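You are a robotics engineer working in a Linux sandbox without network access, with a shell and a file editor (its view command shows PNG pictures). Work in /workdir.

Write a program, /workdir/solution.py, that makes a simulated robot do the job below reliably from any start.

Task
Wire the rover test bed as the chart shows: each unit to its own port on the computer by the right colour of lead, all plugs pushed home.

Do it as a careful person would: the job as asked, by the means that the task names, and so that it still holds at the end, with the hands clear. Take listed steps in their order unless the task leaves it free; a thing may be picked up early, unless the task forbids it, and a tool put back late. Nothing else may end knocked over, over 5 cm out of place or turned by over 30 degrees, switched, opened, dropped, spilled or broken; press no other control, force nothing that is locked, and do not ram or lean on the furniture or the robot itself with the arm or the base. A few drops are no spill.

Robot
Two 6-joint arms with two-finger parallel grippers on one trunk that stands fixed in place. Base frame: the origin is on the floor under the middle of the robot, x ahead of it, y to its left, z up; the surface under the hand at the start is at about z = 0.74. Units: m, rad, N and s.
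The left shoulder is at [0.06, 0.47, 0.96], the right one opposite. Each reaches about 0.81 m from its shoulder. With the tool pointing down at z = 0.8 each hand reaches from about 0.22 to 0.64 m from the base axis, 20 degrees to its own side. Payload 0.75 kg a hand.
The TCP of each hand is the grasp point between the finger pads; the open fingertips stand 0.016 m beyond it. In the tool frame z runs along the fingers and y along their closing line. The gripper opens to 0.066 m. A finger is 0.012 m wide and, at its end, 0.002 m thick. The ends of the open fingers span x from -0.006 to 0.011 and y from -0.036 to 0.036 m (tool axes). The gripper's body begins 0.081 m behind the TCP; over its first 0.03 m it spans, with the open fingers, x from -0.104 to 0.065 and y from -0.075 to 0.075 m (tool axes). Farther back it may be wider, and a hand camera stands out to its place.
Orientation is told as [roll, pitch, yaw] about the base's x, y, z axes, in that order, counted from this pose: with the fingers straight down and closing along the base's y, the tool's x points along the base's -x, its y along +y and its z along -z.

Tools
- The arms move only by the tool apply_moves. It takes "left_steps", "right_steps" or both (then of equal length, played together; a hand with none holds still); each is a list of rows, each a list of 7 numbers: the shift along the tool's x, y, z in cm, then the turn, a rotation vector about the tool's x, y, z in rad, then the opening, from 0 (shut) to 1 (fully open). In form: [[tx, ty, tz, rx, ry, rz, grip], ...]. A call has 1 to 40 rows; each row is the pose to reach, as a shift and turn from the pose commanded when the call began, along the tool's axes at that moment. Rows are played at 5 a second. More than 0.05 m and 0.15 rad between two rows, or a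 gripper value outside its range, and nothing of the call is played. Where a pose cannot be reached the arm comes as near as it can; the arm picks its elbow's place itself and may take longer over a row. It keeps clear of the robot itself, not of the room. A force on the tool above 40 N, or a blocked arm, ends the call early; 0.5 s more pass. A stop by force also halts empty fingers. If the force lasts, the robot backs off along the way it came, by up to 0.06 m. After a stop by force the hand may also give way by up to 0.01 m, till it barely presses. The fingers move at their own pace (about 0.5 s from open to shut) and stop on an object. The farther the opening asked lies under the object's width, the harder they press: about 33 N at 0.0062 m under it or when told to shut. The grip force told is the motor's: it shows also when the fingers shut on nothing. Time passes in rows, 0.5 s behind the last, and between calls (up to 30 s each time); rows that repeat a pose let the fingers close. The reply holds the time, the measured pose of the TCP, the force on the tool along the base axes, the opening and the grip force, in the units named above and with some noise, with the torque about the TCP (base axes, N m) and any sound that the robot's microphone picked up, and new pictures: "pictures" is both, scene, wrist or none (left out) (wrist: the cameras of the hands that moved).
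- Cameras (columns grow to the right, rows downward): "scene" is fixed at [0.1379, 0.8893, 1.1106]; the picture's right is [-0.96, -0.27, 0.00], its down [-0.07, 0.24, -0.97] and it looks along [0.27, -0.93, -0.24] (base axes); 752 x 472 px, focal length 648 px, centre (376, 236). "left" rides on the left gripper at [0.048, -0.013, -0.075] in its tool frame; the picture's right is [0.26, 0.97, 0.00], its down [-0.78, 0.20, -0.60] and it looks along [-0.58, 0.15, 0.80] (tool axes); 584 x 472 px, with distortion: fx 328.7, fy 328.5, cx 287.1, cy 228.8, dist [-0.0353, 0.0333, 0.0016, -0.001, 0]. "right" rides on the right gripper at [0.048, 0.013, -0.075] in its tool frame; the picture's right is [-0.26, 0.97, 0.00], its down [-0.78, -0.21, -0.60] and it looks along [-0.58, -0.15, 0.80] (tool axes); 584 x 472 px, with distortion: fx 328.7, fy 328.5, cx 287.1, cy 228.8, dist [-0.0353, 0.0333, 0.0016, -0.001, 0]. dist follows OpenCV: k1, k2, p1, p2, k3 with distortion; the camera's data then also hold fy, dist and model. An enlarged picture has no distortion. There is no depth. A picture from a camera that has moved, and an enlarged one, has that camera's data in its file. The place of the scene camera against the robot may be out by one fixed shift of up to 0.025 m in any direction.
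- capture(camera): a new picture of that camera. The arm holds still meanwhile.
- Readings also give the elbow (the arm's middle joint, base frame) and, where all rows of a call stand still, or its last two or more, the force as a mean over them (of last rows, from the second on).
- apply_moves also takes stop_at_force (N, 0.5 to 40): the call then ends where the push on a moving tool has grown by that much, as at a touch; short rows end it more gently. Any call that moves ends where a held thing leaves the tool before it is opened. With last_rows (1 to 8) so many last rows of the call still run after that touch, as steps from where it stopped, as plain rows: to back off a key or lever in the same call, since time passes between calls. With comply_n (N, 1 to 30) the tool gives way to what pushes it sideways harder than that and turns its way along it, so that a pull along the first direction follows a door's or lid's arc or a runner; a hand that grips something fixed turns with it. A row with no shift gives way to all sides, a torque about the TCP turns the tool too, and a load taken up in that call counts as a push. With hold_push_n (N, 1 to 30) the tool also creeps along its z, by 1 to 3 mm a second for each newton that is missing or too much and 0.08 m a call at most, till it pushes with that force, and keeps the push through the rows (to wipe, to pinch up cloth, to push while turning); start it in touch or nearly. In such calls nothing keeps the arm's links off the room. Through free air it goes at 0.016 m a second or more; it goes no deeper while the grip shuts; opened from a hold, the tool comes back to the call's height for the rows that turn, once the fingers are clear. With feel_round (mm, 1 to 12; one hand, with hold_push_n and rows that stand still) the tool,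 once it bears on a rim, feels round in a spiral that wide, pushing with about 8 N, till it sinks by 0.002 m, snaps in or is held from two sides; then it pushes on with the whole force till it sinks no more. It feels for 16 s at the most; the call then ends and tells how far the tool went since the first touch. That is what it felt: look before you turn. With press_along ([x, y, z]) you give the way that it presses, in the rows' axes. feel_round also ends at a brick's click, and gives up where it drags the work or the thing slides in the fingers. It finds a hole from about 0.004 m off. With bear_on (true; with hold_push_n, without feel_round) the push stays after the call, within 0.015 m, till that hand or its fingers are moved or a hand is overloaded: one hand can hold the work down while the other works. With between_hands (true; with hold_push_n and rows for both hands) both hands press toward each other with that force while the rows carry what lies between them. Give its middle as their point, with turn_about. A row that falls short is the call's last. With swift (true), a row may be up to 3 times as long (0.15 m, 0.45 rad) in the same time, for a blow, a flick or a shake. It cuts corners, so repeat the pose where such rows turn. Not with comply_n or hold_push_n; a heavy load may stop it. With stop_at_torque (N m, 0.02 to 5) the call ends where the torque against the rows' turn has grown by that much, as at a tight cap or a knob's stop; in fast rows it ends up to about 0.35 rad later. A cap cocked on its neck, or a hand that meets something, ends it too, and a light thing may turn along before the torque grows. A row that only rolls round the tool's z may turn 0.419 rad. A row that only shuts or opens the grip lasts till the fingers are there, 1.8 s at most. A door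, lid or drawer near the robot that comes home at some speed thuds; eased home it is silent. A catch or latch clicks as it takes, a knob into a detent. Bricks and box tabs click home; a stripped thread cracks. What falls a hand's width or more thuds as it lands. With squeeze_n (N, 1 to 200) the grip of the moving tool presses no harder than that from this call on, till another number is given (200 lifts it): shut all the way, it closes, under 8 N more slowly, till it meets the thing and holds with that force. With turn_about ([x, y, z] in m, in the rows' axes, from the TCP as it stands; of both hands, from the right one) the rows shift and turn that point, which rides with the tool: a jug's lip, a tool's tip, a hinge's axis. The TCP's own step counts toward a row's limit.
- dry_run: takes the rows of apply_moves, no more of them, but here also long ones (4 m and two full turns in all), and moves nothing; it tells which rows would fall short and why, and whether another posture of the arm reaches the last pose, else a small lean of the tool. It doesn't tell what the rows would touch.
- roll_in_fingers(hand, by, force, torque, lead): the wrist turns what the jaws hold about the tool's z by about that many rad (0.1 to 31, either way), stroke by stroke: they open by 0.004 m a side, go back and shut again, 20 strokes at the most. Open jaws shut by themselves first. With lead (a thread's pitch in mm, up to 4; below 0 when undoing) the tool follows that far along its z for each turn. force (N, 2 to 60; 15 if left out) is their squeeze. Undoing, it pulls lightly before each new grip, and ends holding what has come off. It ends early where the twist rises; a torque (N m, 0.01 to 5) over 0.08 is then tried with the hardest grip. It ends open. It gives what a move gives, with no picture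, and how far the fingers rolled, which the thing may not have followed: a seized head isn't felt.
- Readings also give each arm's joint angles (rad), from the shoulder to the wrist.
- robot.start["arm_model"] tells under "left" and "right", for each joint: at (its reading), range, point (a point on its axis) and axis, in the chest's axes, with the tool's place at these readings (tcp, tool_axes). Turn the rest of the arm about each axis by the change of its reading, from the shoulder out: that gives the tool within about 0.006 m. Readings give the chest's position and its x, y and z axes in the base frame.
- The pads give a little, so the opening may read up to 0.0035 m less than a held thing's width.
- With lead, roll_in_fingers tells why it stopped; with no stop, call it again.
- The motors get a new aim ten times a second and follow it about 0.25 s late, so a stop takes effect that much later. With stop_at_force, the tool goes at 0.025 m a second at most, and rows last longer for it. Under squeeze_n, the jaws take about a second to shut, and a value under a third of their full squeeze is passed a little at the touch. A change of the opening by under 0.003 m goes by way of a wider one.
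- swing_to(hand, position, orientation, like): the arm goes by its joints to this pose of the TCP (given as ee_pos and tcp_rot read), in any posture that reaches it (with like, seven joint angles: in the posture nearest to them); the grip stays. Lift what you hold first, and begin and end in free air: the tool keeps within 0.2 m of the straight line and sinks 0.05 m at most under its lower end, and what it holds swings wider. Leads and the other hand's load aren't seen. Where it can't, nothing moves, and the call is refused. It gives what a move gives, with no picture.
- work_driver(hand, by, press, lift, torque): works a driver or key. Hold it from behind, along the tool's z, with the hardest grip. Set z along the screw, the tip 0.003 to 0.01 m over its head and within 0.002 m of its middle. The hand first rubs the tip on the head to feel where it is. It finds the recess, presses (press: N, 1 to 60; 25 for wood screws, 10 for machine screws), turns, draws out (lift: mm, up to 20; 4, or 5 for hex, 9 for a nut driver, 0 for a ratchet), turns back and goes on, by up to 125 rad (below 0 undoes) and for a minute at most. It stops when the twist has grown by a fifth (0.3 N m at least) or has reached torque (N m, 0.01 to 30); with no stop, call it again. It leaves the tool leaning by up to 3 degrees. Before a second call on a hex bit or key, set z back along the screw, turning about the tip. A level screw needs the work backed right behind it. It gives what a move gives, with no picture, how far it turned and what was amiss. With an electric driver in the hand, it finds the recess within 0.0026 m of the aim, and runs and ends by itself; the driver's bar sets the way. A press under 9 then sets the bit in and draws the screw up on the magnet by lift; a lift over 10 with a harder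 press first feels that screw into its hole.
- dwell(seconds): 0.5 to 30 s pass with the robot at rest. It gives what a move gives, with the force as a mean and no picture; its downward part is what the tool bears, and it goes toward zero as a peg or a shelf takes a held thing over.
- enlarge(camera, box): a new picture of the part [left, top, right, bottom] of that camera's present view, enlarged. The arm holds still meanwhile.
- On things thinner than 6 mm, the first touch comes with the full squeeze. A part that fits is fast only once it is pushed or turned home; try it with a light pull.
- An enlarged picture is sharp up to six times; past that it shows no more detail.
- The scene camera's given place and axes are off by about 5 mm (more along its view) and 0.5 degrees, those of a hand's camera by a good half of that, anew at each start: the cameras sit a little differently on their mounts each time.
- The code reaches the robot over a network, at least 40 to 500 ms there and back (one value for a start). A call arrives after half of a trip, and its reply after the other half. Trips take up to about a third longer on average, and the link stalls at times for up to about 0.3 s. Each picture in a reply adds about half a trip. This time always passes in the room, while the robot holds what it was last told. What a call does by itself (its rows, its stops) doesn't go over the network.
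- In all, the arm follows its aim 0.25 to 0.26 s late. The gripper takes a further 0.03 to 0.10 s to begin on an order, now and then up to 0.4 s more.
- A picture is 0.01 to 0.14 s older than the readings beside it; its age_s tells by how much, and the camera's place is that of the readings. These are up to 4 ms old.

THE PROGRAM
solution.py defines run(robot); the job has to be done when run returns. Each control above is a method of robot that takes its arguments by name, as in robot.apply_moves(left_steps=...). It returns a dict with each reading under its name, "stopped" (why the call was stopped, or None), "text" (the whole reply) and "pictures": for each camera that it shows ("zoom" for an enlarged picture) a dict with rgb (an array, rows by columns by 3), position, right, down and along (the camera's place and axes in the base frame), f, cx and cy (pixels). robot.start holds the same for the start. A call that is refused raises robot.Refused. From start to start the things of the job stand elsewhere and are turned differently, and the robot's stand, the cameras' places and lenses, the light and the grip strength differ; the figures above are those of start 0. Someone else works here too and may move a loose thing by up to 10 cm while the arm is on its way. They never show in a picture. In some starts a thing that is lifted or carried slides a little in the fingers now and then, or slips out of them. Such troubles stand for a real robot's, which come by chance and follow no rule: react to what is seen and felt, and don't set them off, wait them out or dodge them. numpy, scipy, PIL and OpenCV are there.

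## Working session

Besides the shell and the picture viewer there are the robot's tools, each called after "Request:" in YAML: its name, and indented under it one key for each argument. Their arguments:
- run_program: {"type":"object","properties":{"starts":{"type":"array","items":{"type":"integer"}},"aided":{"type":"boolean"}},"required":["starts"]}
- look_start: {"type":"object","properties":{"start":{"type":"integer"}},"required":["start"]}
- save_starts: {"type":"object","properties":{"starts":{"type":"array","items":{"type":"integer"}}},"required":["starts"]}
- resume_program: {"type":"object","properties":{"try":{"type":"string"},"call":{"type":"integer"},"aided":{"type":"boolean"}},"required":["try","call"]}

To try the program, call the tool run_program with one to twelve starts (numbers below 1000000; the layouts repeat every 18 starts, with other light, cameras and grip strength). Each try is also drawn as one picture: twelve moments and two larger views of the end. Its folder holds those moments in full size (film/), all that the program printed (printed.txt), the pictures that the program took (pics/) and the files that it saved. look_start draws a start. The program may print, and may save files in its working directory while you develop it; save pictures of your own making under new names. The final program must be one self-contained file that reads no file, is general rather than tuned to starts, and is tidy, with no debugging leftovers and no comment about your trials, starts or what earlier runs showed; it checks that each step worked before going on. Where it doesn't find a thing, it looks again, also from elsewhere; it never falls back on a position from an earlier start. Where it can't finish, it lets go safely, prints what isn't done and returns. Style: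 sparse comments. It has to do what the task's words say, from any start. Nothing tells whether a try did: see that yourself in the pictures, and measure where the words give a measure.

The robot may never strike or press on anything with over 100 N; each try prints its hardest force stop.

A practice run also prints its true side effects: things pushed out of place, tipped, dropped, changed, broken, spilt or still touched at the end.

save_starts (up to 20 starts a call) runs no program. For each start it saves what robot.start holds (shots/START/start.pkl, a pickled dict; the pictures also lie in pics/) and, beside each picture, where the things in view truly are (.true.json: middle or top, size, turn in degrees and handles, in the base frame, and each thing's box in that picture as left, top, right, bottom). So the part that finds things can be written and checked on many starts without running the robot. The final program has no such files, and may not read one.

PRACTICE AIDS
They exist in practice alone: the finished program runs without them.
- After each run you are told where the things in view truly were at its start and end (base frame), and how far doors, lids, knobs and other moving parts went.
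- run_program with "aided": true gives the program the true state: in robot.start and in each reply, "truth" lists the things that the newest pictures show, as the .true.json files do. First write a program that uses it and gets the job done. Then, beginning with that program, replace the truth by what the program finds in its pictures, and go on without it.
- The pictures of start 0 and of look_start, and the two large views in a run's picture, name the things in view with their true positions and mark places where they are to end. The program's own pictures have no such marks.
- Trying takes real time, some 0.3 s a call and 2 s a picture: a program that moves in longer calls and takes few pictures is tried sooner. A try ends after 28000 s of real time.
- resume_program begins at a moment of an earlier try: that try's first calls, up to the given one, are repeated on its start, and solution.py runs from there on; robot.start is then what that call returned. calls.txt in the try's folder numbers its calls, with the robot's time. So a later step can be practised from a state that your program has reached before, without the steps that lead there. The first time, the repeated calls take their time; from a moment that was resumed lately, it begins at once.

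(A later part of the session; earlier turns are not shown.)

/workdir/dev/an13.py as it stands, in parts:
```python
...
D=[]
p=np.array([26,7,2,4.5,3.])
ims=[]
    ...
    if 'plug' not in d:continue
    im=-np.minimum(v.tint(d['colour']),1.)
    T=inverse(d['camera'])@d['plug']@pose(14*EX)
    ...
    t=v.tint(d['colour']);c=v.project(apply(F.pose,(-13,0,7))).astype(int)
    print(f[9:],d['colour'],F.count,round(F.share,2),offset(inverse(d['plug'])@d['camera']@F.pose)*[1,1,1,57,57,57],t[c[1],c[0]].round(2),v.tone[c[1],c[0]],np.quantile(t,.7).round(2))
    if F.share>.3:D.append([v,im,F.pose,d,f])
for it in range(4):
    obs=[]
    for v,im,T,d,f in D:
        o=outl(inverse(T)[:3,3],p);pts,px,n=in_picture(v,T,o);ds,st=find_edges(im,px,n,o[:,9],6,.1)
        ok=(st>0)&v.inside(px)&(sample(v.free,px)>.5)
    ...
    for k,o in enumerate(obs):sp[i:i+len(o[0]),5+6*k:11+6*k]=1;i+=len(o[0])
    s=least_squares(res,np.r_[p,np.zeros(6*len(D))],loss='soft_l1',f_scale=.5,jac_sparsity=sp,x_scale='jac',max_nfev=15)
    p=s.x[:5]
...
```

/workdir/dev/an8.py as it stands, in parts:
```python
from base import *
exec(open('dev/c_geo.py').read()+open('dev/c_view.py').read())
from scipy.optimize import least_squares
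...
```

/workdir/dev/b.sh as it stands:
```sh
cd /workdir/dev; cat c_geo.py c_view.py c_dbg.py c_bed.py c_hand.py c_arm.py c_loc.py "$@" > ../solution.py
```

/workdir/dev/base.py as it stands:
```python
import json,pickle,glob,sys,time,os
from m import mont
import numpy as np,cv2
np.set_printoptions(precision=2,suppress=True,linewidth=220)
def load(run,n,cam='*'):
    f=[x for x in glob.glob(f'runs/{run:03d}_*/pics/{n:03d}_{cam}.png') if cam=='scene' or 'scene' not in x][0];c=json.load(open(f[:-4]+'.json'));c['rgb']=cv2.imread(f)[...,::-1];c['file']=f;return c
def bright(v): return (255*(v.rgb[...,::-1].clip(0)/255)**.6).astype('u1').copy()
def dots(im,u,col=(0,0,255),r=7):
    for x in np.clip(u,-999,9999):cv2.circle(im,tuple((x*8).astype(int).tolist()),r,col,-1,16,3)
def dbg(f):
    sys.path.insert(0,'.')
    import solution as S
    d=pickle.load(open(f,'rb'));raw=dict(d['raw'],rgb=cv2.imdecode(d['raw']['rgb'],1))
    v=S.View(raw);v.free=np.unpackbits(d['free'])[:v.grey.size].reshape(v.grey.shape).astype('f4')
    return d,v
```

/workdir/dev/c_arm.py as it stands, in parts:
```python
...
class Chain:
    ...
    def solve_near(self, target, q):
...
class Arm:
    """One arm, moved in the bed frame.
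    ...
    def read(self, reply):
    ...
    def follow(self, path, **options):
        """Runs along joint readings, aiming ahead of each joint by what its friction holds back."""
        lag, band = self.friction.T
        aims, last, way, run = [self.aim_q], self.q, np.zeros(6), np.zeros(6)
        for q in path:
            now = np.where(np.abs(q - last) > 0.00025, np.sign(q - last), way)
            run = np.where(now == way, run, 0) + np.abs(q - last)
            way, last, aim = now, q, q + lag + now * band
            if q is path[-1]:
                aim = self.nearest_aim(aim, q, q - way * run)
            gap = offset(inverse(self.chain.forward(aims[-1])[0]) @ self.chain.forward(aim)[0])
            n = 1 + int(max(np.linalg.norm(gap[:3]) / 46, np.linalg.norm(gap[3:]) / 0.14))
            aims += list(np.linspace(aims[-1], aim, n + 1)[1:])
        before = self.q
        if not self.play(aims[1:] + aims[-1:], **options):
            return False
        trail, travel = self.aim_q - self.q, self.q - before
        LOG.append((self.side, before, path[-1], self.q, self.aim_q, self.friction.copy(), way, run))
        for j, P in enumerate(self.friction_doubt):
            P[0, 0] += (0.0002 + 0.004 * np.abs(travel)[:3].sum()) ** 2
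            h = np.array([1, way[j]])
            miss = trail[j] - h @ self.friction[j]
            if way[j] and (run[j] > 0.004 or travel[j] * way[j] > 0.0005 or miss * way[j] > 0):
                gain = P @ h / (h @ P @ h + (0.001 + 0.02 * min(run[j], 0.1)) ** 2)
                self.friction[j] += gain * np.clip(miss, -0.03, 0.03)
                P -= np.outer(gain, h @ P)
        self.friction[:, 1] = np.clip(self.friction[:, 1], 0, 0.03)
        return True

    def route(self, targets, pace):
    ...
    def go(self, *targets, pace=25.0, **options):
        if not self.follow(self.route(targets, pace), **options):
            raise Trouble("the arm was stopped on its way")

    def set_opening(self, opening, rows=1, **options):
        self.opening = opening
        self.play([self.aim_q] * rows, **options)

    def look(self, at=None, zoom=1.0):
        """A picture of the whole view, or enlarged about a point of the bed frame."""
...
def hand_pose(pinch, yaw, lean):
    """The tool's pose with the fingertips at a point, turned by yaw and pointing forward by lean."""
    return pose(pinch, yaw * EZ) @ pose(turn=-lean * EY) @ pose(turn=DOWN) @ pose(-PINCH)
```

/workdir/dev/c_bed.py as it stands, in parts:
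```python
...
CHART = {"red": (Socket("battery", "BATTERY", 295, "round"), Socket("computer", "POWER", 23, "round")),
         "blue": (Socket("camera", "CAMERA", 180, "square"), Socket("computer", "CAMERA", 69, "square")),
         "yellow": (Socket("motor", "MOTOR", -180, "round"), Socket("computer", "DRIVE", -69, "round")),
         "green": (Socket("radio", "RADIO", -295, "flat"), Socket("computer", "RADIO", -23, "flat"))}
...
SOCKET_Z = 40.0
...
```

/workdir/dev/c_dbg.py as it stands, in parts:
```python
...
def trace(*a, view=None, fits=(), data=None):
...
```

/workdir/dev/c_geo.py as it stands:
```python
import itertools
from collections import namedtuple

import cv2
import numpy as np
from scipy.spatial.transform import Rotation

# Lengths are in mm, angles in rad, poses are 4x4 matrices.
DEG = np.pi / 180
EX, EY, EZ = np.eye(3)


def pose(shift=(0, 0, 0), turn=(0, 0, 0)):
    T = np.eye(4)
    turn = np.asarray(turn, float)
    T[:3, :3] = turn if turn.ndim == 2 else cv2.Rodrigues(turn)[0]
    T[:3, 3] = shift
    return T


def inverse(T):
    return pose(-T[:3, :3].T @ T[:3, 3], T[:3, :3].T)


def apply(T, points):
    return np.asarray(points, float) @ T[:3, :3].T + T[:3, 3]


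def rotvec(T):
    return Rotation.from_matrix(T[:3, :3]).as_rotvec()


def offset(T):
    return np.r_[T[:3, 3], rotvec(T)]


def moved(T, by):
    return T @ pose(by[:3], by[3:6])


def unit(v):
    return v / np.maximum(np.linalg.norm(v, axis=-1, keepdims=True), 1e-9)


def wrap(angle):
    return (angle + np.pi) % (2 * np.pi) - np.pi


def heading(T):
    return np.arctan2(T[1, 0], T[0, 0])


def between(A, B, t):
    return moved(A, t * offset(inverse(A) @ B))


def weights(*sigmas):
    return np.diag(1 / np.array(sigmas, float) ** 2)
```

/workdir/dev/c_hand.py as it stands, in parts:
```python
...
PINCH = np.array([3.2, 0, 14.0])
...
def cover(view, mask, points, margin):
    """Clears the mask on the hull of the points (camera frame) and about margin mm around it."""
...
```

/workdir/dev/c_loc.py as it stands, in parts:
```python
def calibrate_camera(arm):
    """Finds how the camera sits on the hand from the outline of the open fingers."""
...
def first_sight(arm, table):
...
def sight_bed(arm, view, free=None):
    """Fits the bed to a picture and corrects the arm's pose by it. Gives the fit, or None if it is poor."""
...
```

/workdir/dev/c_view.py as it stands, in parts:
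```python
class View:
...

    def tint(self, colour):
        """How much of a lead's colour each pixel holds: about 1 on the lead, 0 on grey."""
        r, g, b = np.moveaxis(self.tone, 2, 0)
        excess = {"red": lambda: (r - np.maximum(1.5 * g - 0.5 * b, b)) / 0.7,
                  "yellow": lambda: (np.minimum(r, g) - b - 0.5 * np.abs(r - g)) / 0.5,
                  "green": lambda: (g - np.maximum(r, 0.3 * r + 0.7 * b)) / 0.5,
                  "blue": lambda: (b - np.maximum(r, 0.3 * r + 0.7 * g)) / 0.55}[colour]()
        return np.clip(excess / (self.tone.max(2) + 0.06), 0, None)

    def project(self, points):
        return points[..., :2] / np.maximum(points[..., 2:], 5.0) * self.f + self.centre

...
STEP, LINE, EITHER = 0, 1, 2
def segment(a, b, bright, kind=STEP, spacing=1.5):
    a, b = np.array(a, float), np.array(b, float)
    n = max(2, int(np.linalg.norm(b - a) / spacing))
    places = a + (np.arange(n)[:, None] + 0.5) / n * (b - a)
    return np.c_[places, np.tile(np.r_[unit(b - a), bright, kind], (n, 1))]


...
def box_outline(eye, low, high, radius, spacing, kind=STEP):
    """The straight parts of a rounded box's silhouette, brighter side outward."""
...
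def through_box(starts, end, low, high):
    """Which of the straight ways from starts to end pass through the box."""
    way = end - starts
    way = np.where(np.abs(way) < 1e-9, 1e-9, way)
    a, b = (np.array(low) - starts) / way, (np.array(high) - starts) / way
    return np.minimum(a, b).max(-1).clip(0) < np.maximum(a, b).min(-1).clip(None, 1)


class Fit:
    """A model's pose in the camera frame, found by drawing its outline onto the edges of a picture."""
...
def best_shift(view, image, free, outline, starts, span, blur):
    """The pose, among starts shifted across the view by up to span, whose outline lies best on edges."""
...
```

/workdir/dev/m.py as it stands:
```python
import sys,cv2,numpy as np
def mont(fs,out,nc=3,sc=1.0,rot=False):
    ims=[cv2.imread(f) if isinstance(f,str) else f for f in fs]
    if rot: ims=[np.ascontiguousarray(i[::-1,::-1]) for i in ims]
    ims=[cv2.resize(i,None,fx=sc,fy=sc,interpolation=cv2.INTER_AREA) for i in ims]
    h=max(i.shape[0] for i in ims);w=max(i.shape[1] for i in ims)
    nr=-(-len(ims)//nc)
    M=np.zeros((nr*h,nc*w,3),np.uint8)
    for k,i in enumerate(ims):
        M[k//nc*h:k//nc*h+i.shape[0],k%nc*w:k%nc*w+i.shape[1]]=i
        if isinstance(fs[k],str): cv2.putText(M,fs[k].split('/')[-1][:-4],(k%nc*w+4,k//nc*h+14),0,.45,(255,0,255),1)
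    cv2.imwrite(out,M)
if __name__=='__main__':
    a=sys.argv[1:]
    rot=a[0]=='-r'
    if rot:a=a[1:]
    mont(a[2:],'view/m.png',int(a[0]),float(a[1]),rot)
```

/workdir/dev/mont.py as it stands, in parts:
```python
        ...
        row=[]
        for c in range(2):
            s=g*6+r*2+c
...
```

```bash
cd /workdir; python3 - <<'E'
s=open('dev/an13.py').read()
s=s.replace("im=-np.minimum(v.tint(d['colour']),1.)","im=-(v.tint(d['colour'])*(v.tone.max(2)+.06))")
s=s.replace("p=np.array([26,7,2,4.5,3.])","p=np.array([28,7,2,4.7,2.8])")
s=s.replace("    print(f[9:],d['colour'],F.count","    0 and print(f[9:],d['colour'],F.count")
s=s.replace("max_nfev=15)","max_nfev=15,tr_options=dict(atol=1e-12,btol=1e-12,maxiter=3000))").replace("range(4)","range(2)")
s=s.replace("""for v,im,T,d,f in D:
    print(f[9:],d['colour'],offset(inverse(d['plug'])@d['camera']@T)*[1,1,1,57,57,57],(d['camera']@T)[2,3].round(1))""","""print(np.array([(d['camera']@T)[2,3] for v,im,T,d,f in D]).round(1))
a=np.array([offset(inverse(d['plug'])@d['camera']@T)[3:]*57 for v,im,T,d,f in D]);print(a.mean(0),a.std(0))""")
open('dev/an13.py','w').write(s)
E
python3 dev/an13.py
```

```text
[28.18  7.    2.05  4.64  2.8 ] 0.10697245843276992
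[28.19  7.    2.05  4.65  2.8 ] 0.10500233945579396
[  4.8   3.3   4.8   4.    4.9   4.4   4.8   3.4   4.8   3.9   5.4   4.4   5.    4.4   5.    4.7   5.3   4.7   5.    4.9   5.3   4.6   5.2   3.7   5.1   4.    5.2   3.8 744.7 743.6 746.  743.6]
[ 0.15  0.41 -0.22] [0.84 0.63 0.46]
```

```bash
cd /workdir; python3 - <<'E'
s=open('dev/c_view.py').read()
a=s.index('    def tint(self');b=s.index('    def project(self')
s=s[:a]+'''    def excess(self, colour):
        r, g, b = np.moveaxis(self.tone, 2, 0)
        if colour == "red":
            return (r - np.maximum(1.5 * g - 0.5 * b, b)).clip(0) / 0.7
        if colour == "yellow":
            return (np.minimum(r, g) - b - 0.5 * np.abs(r - g)).clip(0) / 0.5
        if colour == "green":
            return (g - np.maximum(r, 0.3 * r + 0.7 * b)).clip(0) / 0.45
        return (b - np.maximum(r, 0.3 * r + 0.7 * g)).clip(0) / 0.55

    def tint(self, colour):
        """How much of a lead's colour each pixel holds: about 1 on the lead, 0 on grey."""
        return self.excess(colour) / (self.tone.max(2) + 0.06)

'''+s[b:]
open('dev/c_view.py','w').write(s)
E
cat > dev/c_plug.py <<'E'
# Plug frame: origin in the middle of the body's front, x along the metal tip, z up.
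BODY_LOW, BODY_HIGH = np.array([(-28.1, -8.5, -7), (0, 8.5, 7)])
GRIP_POINT = np.array([-15.0, 0, 0])
BOOT_START, BOOT_END = np.array([(-28.1, 0, 0), (-40.1, 0, 0)])
TIPS = {"red": (10, 2.8, 2.8), "yellow": (10, 2.8, 2.8), "blue": (13, 6, 4), "green": (9, 6, 2.3)}


def corners(low, high):
    return np.array(list(itertools.product(*zip(low, high))), float)


def plug_outline(eye, spacing):
    rim = box_outline(eye, BODY_LOW, BODY_HIGH, 2.05, spacing)
    rows = [rim[~through_box(rim[:, :3], eye, (-53, -5.5, -5.5), (-28.6, 5.5, 5.5))]]
    radius = 4.65 + (2.8 - 4.65) * (eye[0] - BOOT_START[0]) / (BOOT_END[0] - BOOT_START[0])
    for way in (1, -1):
        angle = np.arctan2(eye[2], eye[1]) + way * np.arccos(np.clip(radius / np.hypot(eye[1], eye[2]), -1, 1))
        out = np.array([0, np.cos(angle), np.sin(angle)])
        side = segment(BOOT_START + 4.65 * out, BOOT_END + 2.8 * out, out, STEP, spacing)
        side = side[side[:, 0] > -38]
        rows.append(side[~through_box(2 * side[:, :3] - eye, eye, BODY_LOW, BODY_HIGH)])
    return np.vstack(rows)


def fit_plug(view, colour, expected, stiffness, span, turns=((0, 0, 0),)):
    image, scale = -view.excess(colour), view.f / expected[2, 3]
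    spacing = float(np.clip(4 / scale, 0.6, 1.5))
    starts = [pose(depth * unit(expected[:3, 3])) @ expected @ pose(GRIP_POINT, turn) @ pose(-GRIP_POINT)
              for depth in (-4, 0, 4) for turn in turns]
    start = best_shift(view, image, view.free, plug_outline(inverse(expected)[:3, 3], 1.5), starts, span,
                       max(1.5, span * scale / 16))
    return Fit(view, image, view.free, lambda eye, reach: plug_outline(eye, spacing), start, expected, stiffness,
               (4 + 1.5 * scale, 4 + scale, 4 + scale / 2, 4, 3), 0.06)


def without_plug(view, free, T, colour):
    length, half_y, half_z = TIPS[colour]
    for low, high in ((BODY_LOW, BODY_HIGH), ((0, -half_y, -half_z), (length, half_y, half_z)), ((-60, -5, -8), (-28, 5, 5))):
        cover(view, free, apply(T, corners(low, high)), 0.8)
    return free


E
cat > dev/x3.py <<'E'
def settle(arm, target, within, tries=4):
    for _ in range(tries):
        miss = apply(arm.tool, arm.focus) - apply(target, arm.focus)
        if (np.abs(miss) < within).all():
            break
        arm.go(target)
    miss = apply(arm.tool, arm.focus) - apply(target, arm.focus)
    trace("settle", _, miss)


def sight_plug(arm, colour, plug, span):
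    view = arm.look(apply(plug, GRIP_POINT), 2.2)
    fit = fit_plug(view, colour, inverse(arm.camera) @ plug, weights(20, 20, 3, .03, .03, .3), span, [d * DEG * EZ for d in (-8, 0, 8)])
    trace("plug", colour, fit.count, fit.share, offset(inverse(plug) @ arm.camera @ fit.pose) / U, view=view, fits=[fit])
    return arm.camera @ fit.pose
U = np.array([1, 1, 1, DEG, DEG, DEG])

def both(arm, colour, held, zoom=1.8):
    view = arm.look(apply(arm.tool @ held, (0, 0, 8)), zoom)
    fit = fit_plug(view, colour, inverse(arm.mount) @ held, weights(3, 1, 3, .02, .1, .02), 4)
    held = arm.mount @ fit.pose
    bed = sight_bed(arm, view, without_plug(view, view.free.copy(), fit.pose, colour))
    trace("held", fit.count, fit.share, apply(inverse(held), PINCH), "in bed", offset(arm.tool @ held) / U, arm.reply[arm.side + "_contact_force"], view=view, fits=[fit] + ([bed] if bed else []), data=dict(colour=colour, camera=arm.camera, mount=arm.mount))
    return held


def run(robot):
    arms = [Arm(robot, s) for s in ("left", "right")]
    for a in arms:
        a.go(hand_pose((330, 400 * a.sign, 1000), 0, 0))
    a = arms[0]
    a.go(hand_pose((380, 480 * a.sign, 860), 20 * DEG * a.sign, 0))
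    calibrate_camera(a)
    a.go(hand_pose((370, 150 * a.sign, 900), -10 * DEG * a.sign, 10 * DEG))
    first_sight(a, 740)
    colour, lean = "red", 35 * DEG
    s = CHART[colour][0]
    t = max([t for t in robot.start["truth"] if t["name"] == "red plug"], key=lambda t: t["centre"][1])
    P = inverse(a.bed) @ pose(np.array(t["centre"]) * 1e3, (t["yaw"] + 90) * DEG * EZ) @ pose(14 * EX)
    grip = lambda h: hand_pose(apply(P, GRIP_POINT) + h * EZ, heading(P), lean)
    a.go(grip(45))
    sight_bed(a, a.look())
    P = sight_plug(a, colour, P, 25)
    a.opening = 32
    a.go(grip(16)); settle(a, grip(16), 1.5)
    P = sight_plug(a, colour, P, 5)
    a.go(grip(1), pace=5); settle(a, grip(0), 1)
    P = sight_plug(a, colour, P, 3)
    a.set_opening(0)
    trace(a.reply["text"])
    held = inverse(a.tool) @ P
    held = both(a, colour, held)
    a.go(grip(40), pace=10)
    held = both(a, colour, held)
    tip = TIPS[colour][0]
    at = lambda x: pose((x - tip, s.y, SOCKET_Z)) @ inverse(held)
    a.focus = apply(held, tip * EX)
    a.go(at(-25))
    held = both(a, colour, held)
    a.go(at(-8), pace=5); settle(a, at(-8), 1)
    held = both(a, colour, held)
    settle(a, at(-3), np.array([1.5, .5, .5]), 6)
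    held = both(a, colour, held)
    settle(a, at(-2), np.array([1.5, .5, .5]), 6)
    for x in (1, 4, 7, 10, 13, 16):
        a.follow(a.route([at(x)], 2))
        trace(x, apply(a.tool, a.focus), a.reply[a.side + "_contact_force"], a.reply["stopped"], [l for l in a.reply["text"].split("\n") if "sound" in l or "click" in l])
        held = both(a, colour, held)
    a.set_opening(26)
    a.go(pose((-20, 0, 40)) @ a.tool, pace=8)
    view = a.look((0, s.y, 40), 2); trace("end", view=view)
E
sed -i 's/c_loc.py "/c_loc.py c_plug.py "/' dev/b.sh; sh dev/b.sh x3.py
```

```text
(no output)
```

Request:
run_program:
  starts: [0,1]
  aided: true

```text
start 0: the program ran to its end; ended at 53 s after 49 calls; force stops 0; side effects: none; picture: runs/012_start0/film.png
truly, at the start (base frame, m): blue lead middle [0.254, -0.024, 0.746]; blue plug middle [0.343, 0.059, 0.747], turned -80.0 degrees; blue plug middle [0.367, -0.069, 0.747], turned -79.0 degrees; red lead middle [0.314, 0.267, 0.743]; red plug middle [0.426, 0.31, 0.747], turned -102.0 degrees; red plug middle [0.399, 0.183, 0.747], turned -102.0 degrees; green lead middle [0.324, -0.081, 0.743]; green plug middle [0.431, -0.028, 0.747], turned -97.0 degrees; green plug middle [0.416, -0.157, 0.747], turned -97.0 degrees; yellow lead middle [0.261, 0.072, 0.743]; yellow plug middle [0.358, 0.142, 0.747], turned -87.0 degrees; yellow plug middle [0.364, 0.012, 0.747], turned -87.0 degrees
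truly, at the end (base frame, m): blue lead middle [0.254, -0.024, 0.746]; blue plug middle [0.343, 0.059, 0.747], turned -80.0 degrees; blue plug middle [0.367, -0.069, 0.747], turned -79.0 degrees; red lead middle [0.346, 0.304, 0.752]; red plug middle [0.471, 0.375, 0.78], turned -90.0 degrees; red plug middle [0.401, 0.184, 0.747], turned -116.0 degrees; green lead middle [0.324, -0.081, 0.743]; green plug middle [0.431, -0.028, 0.747], turned -97.0 degrees; green plug middle [0.416, -0.157, 0.747], turned -97.0 degrees; yellow lead middle [0.261, 0.072, 0.743]; yellow plug middle [0.358, 0.142, 0.747], turned -87.0 degrees; yellow plug middle [0.364, 0.012, 0.747], turned -87.0 degrees; wiring chart middle [0.733, 0.111, 0.873], turned -93.0 degrees
34, -0.251, 0.0, 1.997, 0.014, 1.389, 0.229]
right_elbow: [0.0439, -0.474, 1.2651]
left joints allow a turn about the tool's z of: [5.934, -0.175]
chest position: [0.0001, -0.0, 0.9601]
chest axes: [[1.0, 0.0, 0.0], [0.0, 1.0, 0.0], [0.0, 0.0, 1.0]]
#6 bed left 1 22 0.96 [0. 0. 0.] [0. 0. 0.]
#7 held 32 1.00 [-15.51  -0.36  -0.99] in bed [-42.3  226.86   7.25  -0.59  -0.41 -11.51] [-2.0, 1.0, 2.5]
#8 bed left 1 44 1.00 [0. 0. 0.] [0. 0. 0.]
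#9 held 32 1.00 [-15.85  -0.45  -0.87] in bed [-43.55 228.55  44.79   0.44  -0.06 -11.72] [2.5, -2.1, -4.4]
#10 bed left 1 69 0.92 [-0.46 -0.16 -0.15] [-0.3   0.09  0.43]
#11 held 31 1.00 [-15.4   -0.4   -1.14] in bed [-36.79 295.59  39.99  -0.     0.09   0.36] [0.3, -0.4, 0.5]
 settle 1 [0.08 0.14 0.18]
#12 bed left 1 58 0.84 [0.76 0.6  0.  ] [ 0.21 -0.08 -0.27]
#13 held 32 1.00 [-15.44  -0.39  -1.13] in bed [-17.1  295.56  40.26   0.07  -0.22   0.09] [1.1, -0.7, -2.5]
 settle 4 [ 0.1  -0.23 -0.06]
#14 bed left 1 54 0.86 [-0.02 -0.38 -0.06] [ 0.02  0.03 -0.16]
#15 held 32 1.00 [-15.58  -0.37  -1.06] in bed [-12.78 294.34  39.79   0.21  -0.21  -0.44] [3.9, -2.5, -3.5]
 settle 5 [ 0.04 -0.05  0.22]
 1 [ -0.67 295.12  39.5 ] [-3.5, 0.8, 3.6] None []
#16 bed left 1 50 0.82 [-0.11 -0.05 -0.19] [ 0.07  0.03 -0.13]
#17 held 32 1.00 [-15.6   -0.38  -1.04] in bed [-11.03 294.89  39.42   0.05   0.03  -0.17] [-3.5, 0.8, 3.6]
 4 [  3.54 295.05  38.69] [-5.1, 0.0, 1.6] None []
#18 bed left 1 55 0.86 [0.13 0.07 0.26] [ 0.05 -0.06 -0.01]
#19 held 32 1.00 [-15.45  -0.36  -1.13] in bed [ -6.71 294.96  39.16   0.06   0.14   0.1 ] [-5.1, 0.0, 1.6]
 7 [  5.09 295.22  38.91] [-6.0, 0.7, 3.5] None []
#20 bed left 1 53 0.82 [-0.06 -0.07  0.02] [-0.01  0.01  0.01]
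#21 held 32 1.00 [-15.32  -0.35  -1.17] in bed [ -5.49 294.94  39.16   0.13   0.23   0.12] [-6.0, 0.7, 3.5]
 10 [  7.59 295.22  38.8 ] [-11.0, 1.3, 8.3] None []
#22 bed left 1 55 0.82 [-0.02 -0.06  0.1 ] [ 0.01 -0.   -0.03]
#23 held 32 1.00 [-15.27  -0.35  -1.2 ] in bed [ -3.   294.91  39.17  -0.09   0.39   0.26] [-11.0, 1.3, 8.3]
 13 [  8.86 294.91  39.12] [-14.9, 1.8, 10.1] None []
#24 bed left 1 59 0.87 [-0.35  0.17 -0.19] [-0.01  0.05  0.05]
#25 held 32 1.00 [-15.46  -0.35  -1.11] in bed [ -1.88 294.92  39.11  -0.13   0.5    0.08] [-14.9, 1.8, 10.1]
 16 [ 12.7  295.45  38.64] [-15.8, 2.6, 8.8] None []
#26 bed left 1 65 0.93 [-0.03 -0.14  0.27] [-0.01 -0.02 -0.02]
#27 held 32 1.00 [-15.41  -0.35  -1.1 ] in bed [  2.25 295.05  39.12  -0.06   0.2    0.37] [-15.8, 2.6, 8.8]
#28 end

start 1: the program ran to its end; ended at 62 s after 48 calls; force stops 0; side effects: none; picture: runs/012_start1/film.png
truly, at the start (base frame, m): blue lead middle [0.299, -0.107, 0.744]; blue plug middle [0.361, -0.003, 0.747], turned -61.0 degrees; blue plug middle [0.421, -0.119, 0.747], turned -65.0 degrees; red lead middle [0.305, 0.34, 0.743]; red plug middle [0.425, 0.344, 0.747], turned -121.0 degrees; red plug middle [0.358, 0.233, 0.747], turned -121.0 degrees; green lead middle [0.334, -0.118, 0.743]; green plug middle [0.441, -0.055, 0.747], turned -92.0 degrees; green plug middle [0.425, -0.187, 0.747], turned -88.0 degrees; yellow lead middle [0.334, 0.144, 0.743]; yellow plug middle [0.425, 0.23, 0.747], turned -83.0 degrees; yellow plug middle [0.44, 0.1, 0.747], turned -83.0 degrees
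truly, at the end (base frame, m): blue lead middle [0.299, -0.107, 0.744]; blue plug middle [0.361, -0.003, 0.747], turned -61.0 degrees; blue plug middle [0.421, -0.119, 0.747], turned -65.0 degrees; red lead middle [0.364, 0.327, 0.753]; red plug middle [0.521, 0.325, 0.78], turned -90.0 degrees; red plug middle [0.358, 0.233, 0.747], turned -121.0 degrees; green lead middle [0.334, -0.118, 0.743]; green plug middle [0.441, -0.055, 0.747], turned -92.0 degrees; green plug middle [0.425, -0.187, 0.747], turned -88.0 degrees; yellow lead middle [0.334, 0.144, 0.743]; yellow plug middle [0.425, 0.23, 0.747], turned -83.0 degrees; yellow plug middle [0.44, 0.1, 0.747], turned -83.0 degrees; wiring chart middle [0.78, 0.074, 0.873], turned -83.0 degrees
t angles: [0.236, -0.257, 0.0, 2.002, 0.012, 1.388, 0.234]
right_elbow: [0.0421, -0.4739, 1.265]
left joints allow a turn about the tool's z of: [0.175, -5.76]
chest position: [-0.0001, 0.0, 0.9599]
chest axes: [[1.0, 0.0, 0.0], [0.0, 1.0, 0.0], [0.0, 0.0, 1.0]]
#6 bed left 1 44 0.86 [0. 0. 0.] [0. 0. 0.]
#7 held 34 0.92 [-14.14  -0.08  -0.  ] in bed [-94.2  307.81   7.41  -1.34  -3.23 -30.36] [3.0, -0.3, 1.0]
#8 bed left 1 44 0.81 [0. 0. 0.] [0. 0. 0.]
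#9 held 35 1.00 [-14.64  -0.31  -0.21] in bed [-95.33 307.09  46.76  -1.04  -1.3  -29.27] [3.4, -0.3, -4.0]
#10 bed left 1 66 0.90 [-0.86 -0.66  0.12] [-0.48  0.16  0.51]
#11 held 32 1.00 [-14.01  -0.28  -0.39] in bed [-36.41 292.66  39.62  -0.26   0.98   0.02] [0.7, -0.2, 2.2]
 settle 1 [ 0.77 -0.88  0.12]
#12 bed left 1 53 0.82 [ 0.73  0.19 -0.26] [ 0.17 -0.02 -0.39]
#13 held 33 1.00 [-13.58  -0.2   -0.63] in bed [-16.93 294.21  40.06   0.7    0.37  -1.02] [-3.5, 1.1, 2.8]
 settle 5 [-0.1   0.31 -0.05]
#14 bed left 1 49 0.80 [0. 0. 0.] [0. 0. 0.]
#15 held 36 1.00 [-13.45  -0.18  -0.7 ] in bed [-13.22 295.15  40.02  -0.34   0.14   0.4 ] [-1.0, -0.1, 0.2]
 settle 0 [-1.23  0.23 -0.01]
 1 [  1.02 296.31  38.35] [-4.2, 0.9, 1.8] None []
#16 bed left 3 51 0.77 [ 0.21 -0.01  0.04] [ 0.05 -0.02 -0.13]
#17 held 36 1.00 [-13.42  -0.18  -0.7 ] in bed [ -9.97 295.96  38.55   0.46   0.22  -0.16] [-4.2, 0.9, 1.8]
 4 [  4.96 295.13  38.94] [-4.6, 0.9, 3.9] None []
#18 bed left 3 52 0.78 [-0.14 -0.03 -0.13] [-0.01  0.04 -0.  ]
#19 held 36 1.00 [-13.26  -0.15  -0.81] in bed [ -6.57 294.74  39.22   0.11  -0.92  -0.12] [-4.6, 0.9, 3.9]
 7 [  5.85 295.14  38.67] [-8.9, 1.8, 3.9] None []
#20 bed left 3 52 0.78 [-0.09 -0.03  0.03] [0.   0.03 0.01]
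#21 held 36 1.00 [-13.33  -0.17  -0.77] in bed [ -5.54 294.71  39.3    0.1    0.22   0.05] [-8.9, 1.8, 3.9]
 10 [  7.83 295.03  38.52] [-14.0, 3.3, 8.3] None []
#22 bed left 3 52 0.75 [-0.01  0.13  0.17] [ 0.06 -0.   -0.  ]
#23 held 36 1.00 [-13.27  -0.16  -0.8 ] in bed [ -3.54 294.74  39.36   0.26   0.36   0.22] [-14.0, 3.3, 8.3]
 13 [  8.91 295.28  38.62] [-16.2, 4.0, 9.4] None []
#24 bed left 3 53 0.76 [-0.16 -0.08  0.02] [-0.    0.02  0.02]
#25 held 36 1.00 [-13.22  -0.15  -0.83] in bed [ -2.67 294.75  39.37   0.41   0.49   0.19] [-16.2, 4.0, 9.4]
 16 [ 12.81 295.22  38.51] [-17.8, 3.7, 11.7] None []
#26 bed left 3 58 0.78 [-0.28  0.06  0.25] [-0.02  0.03  0.15]
#27 held 36 1.00 [-13.17  -0.15  -0.83] in bed [  1.08 294.86  39.49   0.36   0.39   0.39] [-17.8, 3.7, 11.7]
#28 end
```

```bash
cd /workdir; d=runs/012_start0/dbg; e=runs/012_start1/dbg; python3 dev/m.py 3 1 $d/005.jpg $d/011.jpg $d/015.jpg $d/025.jpg $d/027.jpg $d/028.jpg $e/015.jpg $e/027.jpg $e/028.jpg; head -30 runs/012_start0/printed.txt; python3 -c "
import pickle;b=pickle.load(open('dev/beds.pkl','rb'));print(type(b));print(list(b.items())[:4] if isinstance(b,dict) else b[:2])"
```

```text
 fingers left 1.00 [ 3.51 -0.87  0.19 -0.   -0.01 -0.  ]
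#1 first left 292 0.96 3 [487.29  81.91 739.94  -0.01   0.     0.03]
#2 bed left 1 132 0.91 [-4.57  1.19 -1.25] [0.76 0.31 0.19]
#3 plug red 120 0.99 [-0.89  2.95 -1.99 -0.57  0.12  1.51]
 settle 0 [-0.39 -1.31 -0.19]
#4 plug red 126 1.00 [-0.21 -0.49  0.81 -0.19 -0.16  0.11]
 settle 1 [-0.93  0.27 -0.41]
#5 plug red 120 0.98 [-0.12 -0.08  0.43  0.01 -0.24 -0.08]
 time: 23.3
left_ee_pos: [0.4234, 0.3124, 0.7598]
left_tcp_rot: [-0.019, -0.62, -0.167]
left_contact_force: [-2.0, 1.0, 2.5]
left_mean force: [-1.97, 0.49, 3.13]
left_wrist_torque: [0.0, 0.07, -0.07]
left_grip_width: 0.016
left_finger_force: 32.6
left_joint angles: [0.494, 0.447, 0.0, 2.353, -2.552, 0.305, 2.84]
left_elbow: [0.2208, 0.383, 1.2048]
right_ee_pos: [0.3314, -0.4025, 1.0134]
right_tcp_rot: [0.016, -0.004, 0.002]
right_contact_force: [3.0, 1.3, 0.6]
right_mean force: [2.25, 1.02, 0.23]
right_wrist_torque: [-0.03, 0.05, -0.06]
right_grip_width: 0.0659
right_finger_force: 0.0
right_joint angles: [0.234, -0.251, 0.0, 1.997, 0.014, 1.389, 0.229]
right_elbow: [0.0439, -0.474, 1.2651]
left joints allow a turn about the tool's z of: [5.934, -0.175]
chest position: [0.0001, -0.0, 0.9601]
chest axes: [[1.0, 0.0, 0.0], [0.0, 1.0, 0.0], [0.0, 0.0, 1.0]]
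<class 'dict'>
[((0, 'left'), (array([[ 9.99518012e-01, -2.39892042e-02, -1.97043650e-02,
         4.89958043e+02],
       [ 2.42502820e-02,  9.99619830e-01,  1.31193994e-02,
         8.16688093e+01],
       [ 1.93821500e-02, -1.35909124e-02,  9.99719770e-01,
         7.41170340e+02],
       [ 0.00000000e+00,  0.00000000e+00,  0.00000000e+00,
         1.00000000e+00]]), 241, 0.8368055555555556)), ((0, 'right'), (array([[ 9.98372369e-01,  4.47060189e-02, -3.54116330e-02,
         4.99096622e+02],
       [-4.56365068e-02,  9.98621817e-01, -2.59186485e-02,
         8.71511140e+01],
       [ 3.42041097e-02,  2.74925257e-02,  9.99036656e-01,
         7.47793956e+02],
       [ 0.00000000e+00,  0.00000000e+00,  0.00000000e+00,
         1.00000000e+00]]), 302, 0.8653295128939829)), ((1, 'left'), (array([[ 9.99623957e-01, -1.52935601e-02,  2.27607398e-02,
         5.36452695e+02],
       [ 1.59873249e-02,  9.99403307e-01, -3.06175672e-02,
         4.61180085e+01],
       [-2.22789071e-02,  3.09699370e-02,  9.99271992e-01,
         7.34390919e+02],
       [ 0.00000000e+00,  0.00000000e+00,  0.00000000e+00,
         1.00000000e+00]]), 380, 0.8878504672897196)), ((1, 'right'), (array([[ 9.99748887e-01,  1.64044086e-02, -1.52662582e-02,
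         5.39021379e+02],
       [-1.69998413e-02,  9.99065939e-01, -3.97272568e-02,
         4.45425682e+01],
       [ 1.46002965e-02,  3.99768047e-02,  9.99093933e-01,
         7.55175146e+02],
       [ 0.00000000e+00,  0.00000000e+00,  0.00000000e+00,
         1.00000000e+00]]), 208, 0.6887417218543046))]
```

View /workdir/view/m.png

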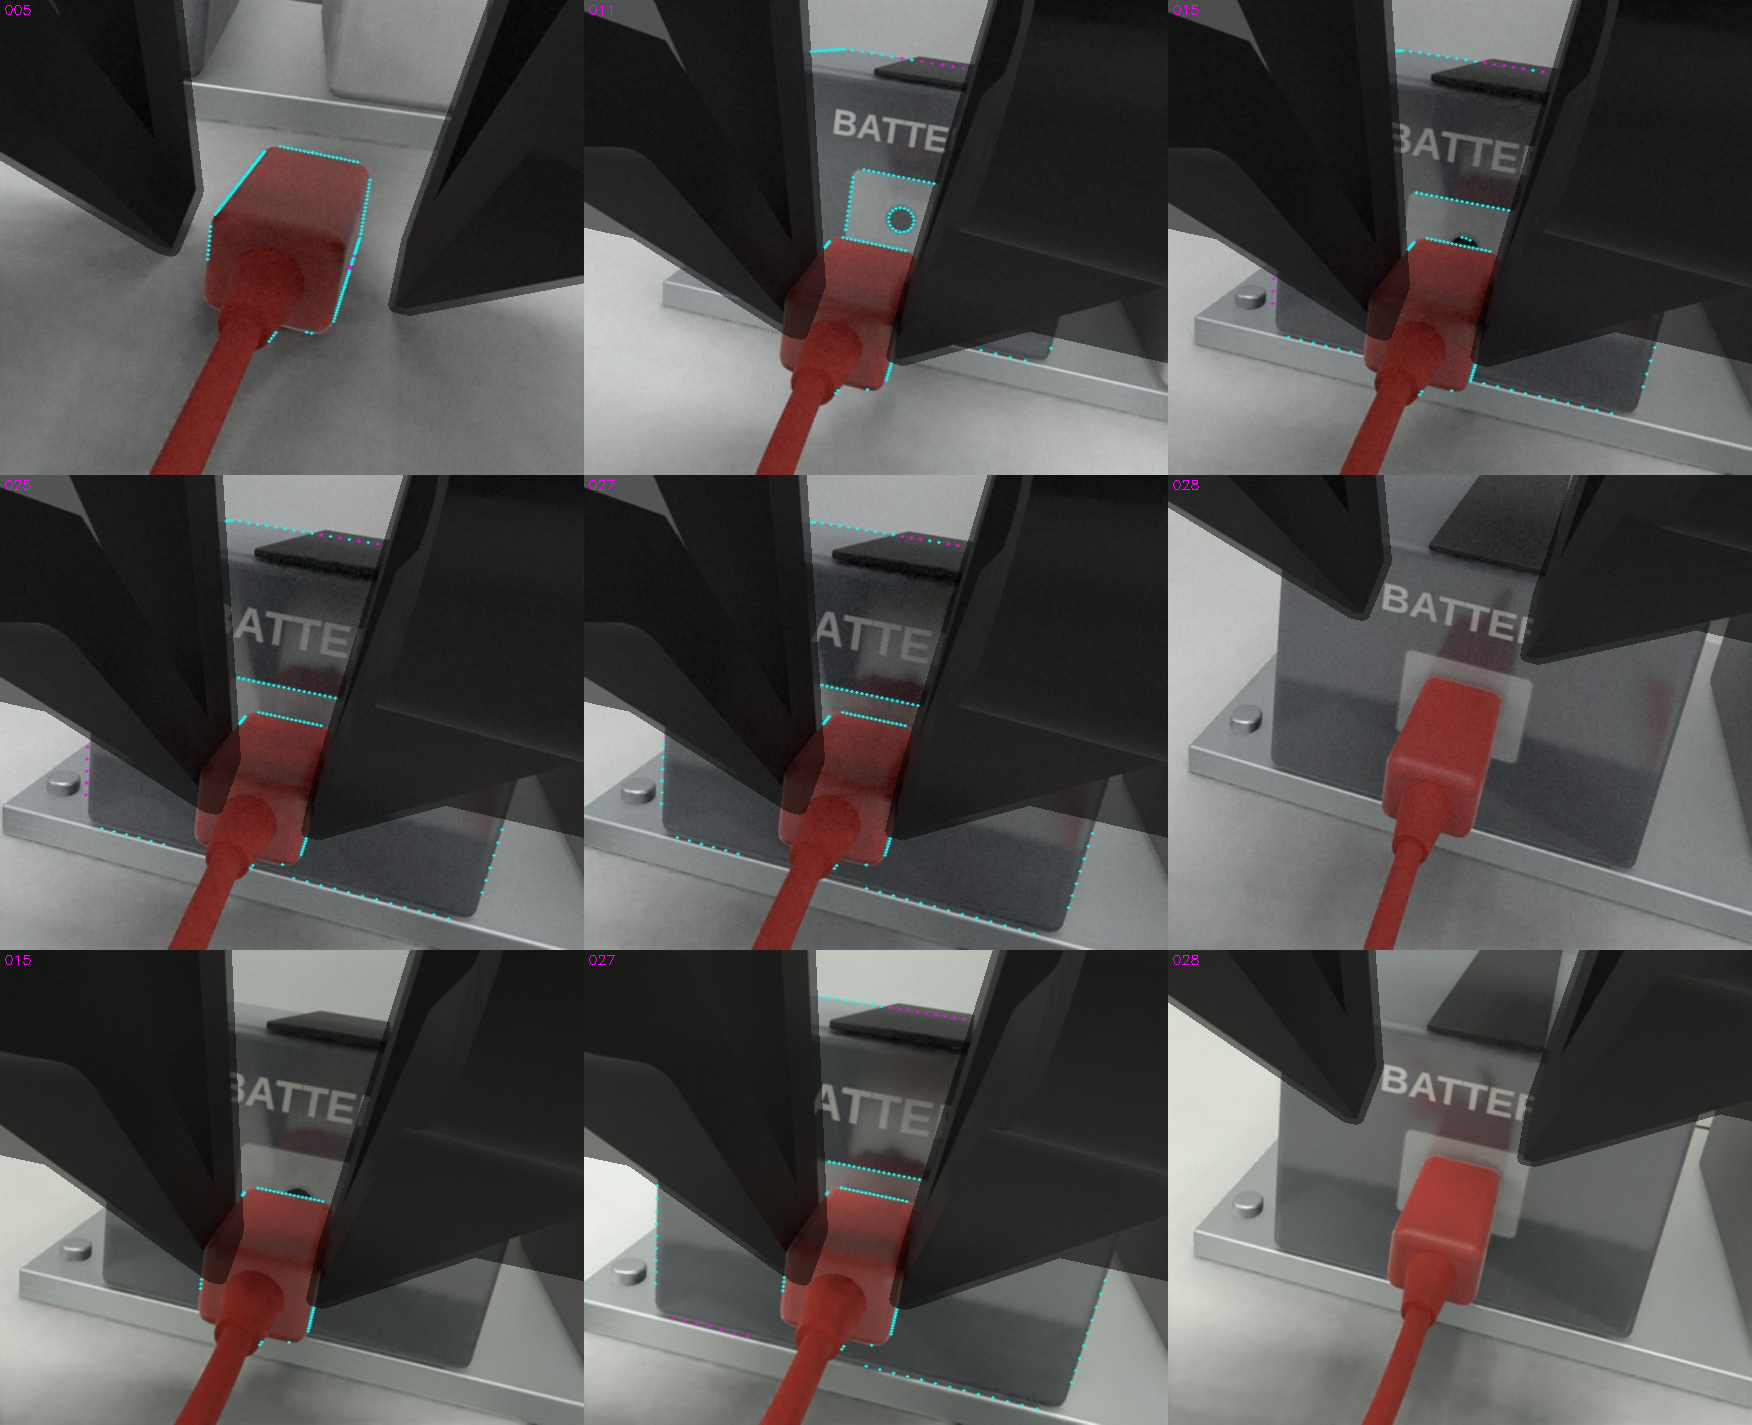

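```bash
cd /workdir; python3 - <<'E'
s=open('dev/c_arm.py').read()
s=s.replace("        trail, travel = self.aim_q - self.q, self.q - before\n","        self.aim_q = self.chain.solve_near(self.aim, self.q)[0]\n        trail, travel = self.aim_q - self.q, self.q - before\n")
open('dev/c_arm.py','w').write(s)
s=open('dev/x3.py').read()
a=s.index('def run(robot)')
s=s[:a]+'''def run(robot):
    arms = [Arm(robot, s) for s in ("left", "right")]
    for a in arms:
        a.go(hand_pose((330, 400 * a.sign, 1000), 0, 0))
    x = max(t["centre"][0] for t in robot.start["truth"] if t["name"] == "blue plug")
    a, colour = (arms[0], "red") if x < .38 else (arms[1], "green") if x < .43 else (arms[0], "blue")
    a.go(hand_pose((380, 480 * a.sign, 860), 20 * DEG * a.sign, 0))
    calibrate_camera(a)
    a.go(hand_pose((370, 120 * a.sign, 900), -10 * DEG * a.sign, 10 * DEG))
    first_sight(a, 740)
    lean = (38 if colour == "blue" else 28) * DEG
    s = CHART[colour][0]
    t = max([t for t in robot.start["truth"] if t["name"] == colour + " plug"], key=lambda t: t["centre"][1] * a.sign)
    P = inverse(a.bed) @ pose(np.array(t["centre"]) * 1e3, (t["yaw"] + 90) * DEG * EZ) @ pose(14 * EX)
    grip = lambda h: hand_pose(apply(P, GRIP_POINT) + h * EZ, heading(P), lean)
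    a.go(grip(45))
    sight_bed(a, a.look())
    P = sight_plug(a, colour, P, 25)
    a.opening = 32
    a.go(grip(16)); settle(a, grip(16), 1.5)
    P = sight_plug(a, colour, P, 5)
    a.go(grip(1), pace=5); settle(a, grip(0), 1)
    a.set_opening(0)
    held = inverse(a.tool) @ P
    a.go(grip(40), pace=10)
    tip = TIPS[colour][0]
    at = lambda x, y=0, z=0: pose((x - tip, s.y + y, SOCKET_Z + z)) @ inverse(held)
    a.focus = apply(held, tip * EX)
    a.go(at(-25))
    held = both(a, colour, held, 1.5)
    a.go(at(-10), pace=5); settle(a, at(-10), 1)
    held = both(a, colour, held, 1.5)
    a.focus = apply(held, tip * EX)
    keys = set(a.reply)
    def show(*x): trace(*x, apply(a.tool, a.focus), a.reply[a.side + "_contact_force"], a.reply["stopped"], {k: a.reply[k] for k in set(a.reply) - keys if "joints" not in k})
    for y, z in ((1.2, 0), (-2, 0), (3, 0), (-4, 0), (0, 1), (0, -2), (0, 2), (0, -3), (0, 3), (0, -4)):
        a.go(at(-4, y, z), pace=3)
        settle(a, at(-3, y, z), np.array([1.5, .5, .5]), 6)
        for x in (0, 6):
            a.follow(a.route([at(x, y, z)], 1.5)); show(x, y, z)
        a.go(at(-7), pace=3)
    settle(a, at(-3), np.array([1.5, .5, .5]), 6)
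    for x in (-5, 0, 3, 6, 9, 12, 15, 5, 0, -4):
        a.follow(a.route([at(tip + x)], 2)); show(x)
    held = both(a, colour, held, 1.5)
    a.set_opening(26)
    a.go(pose((-20, 0, 40)) @ a.tool, pace=8)
    a.set_opening(66)
    view = a.look((0, s.y, 40), 2); sight_bed(a, view)
    sight_plug(a, colour, pose((0, s.y, 40)), 5)
'''
open('dev/x3.py','w').write(s)
E
sh dev/b.sh x3.py
```

```text
(no output)
```

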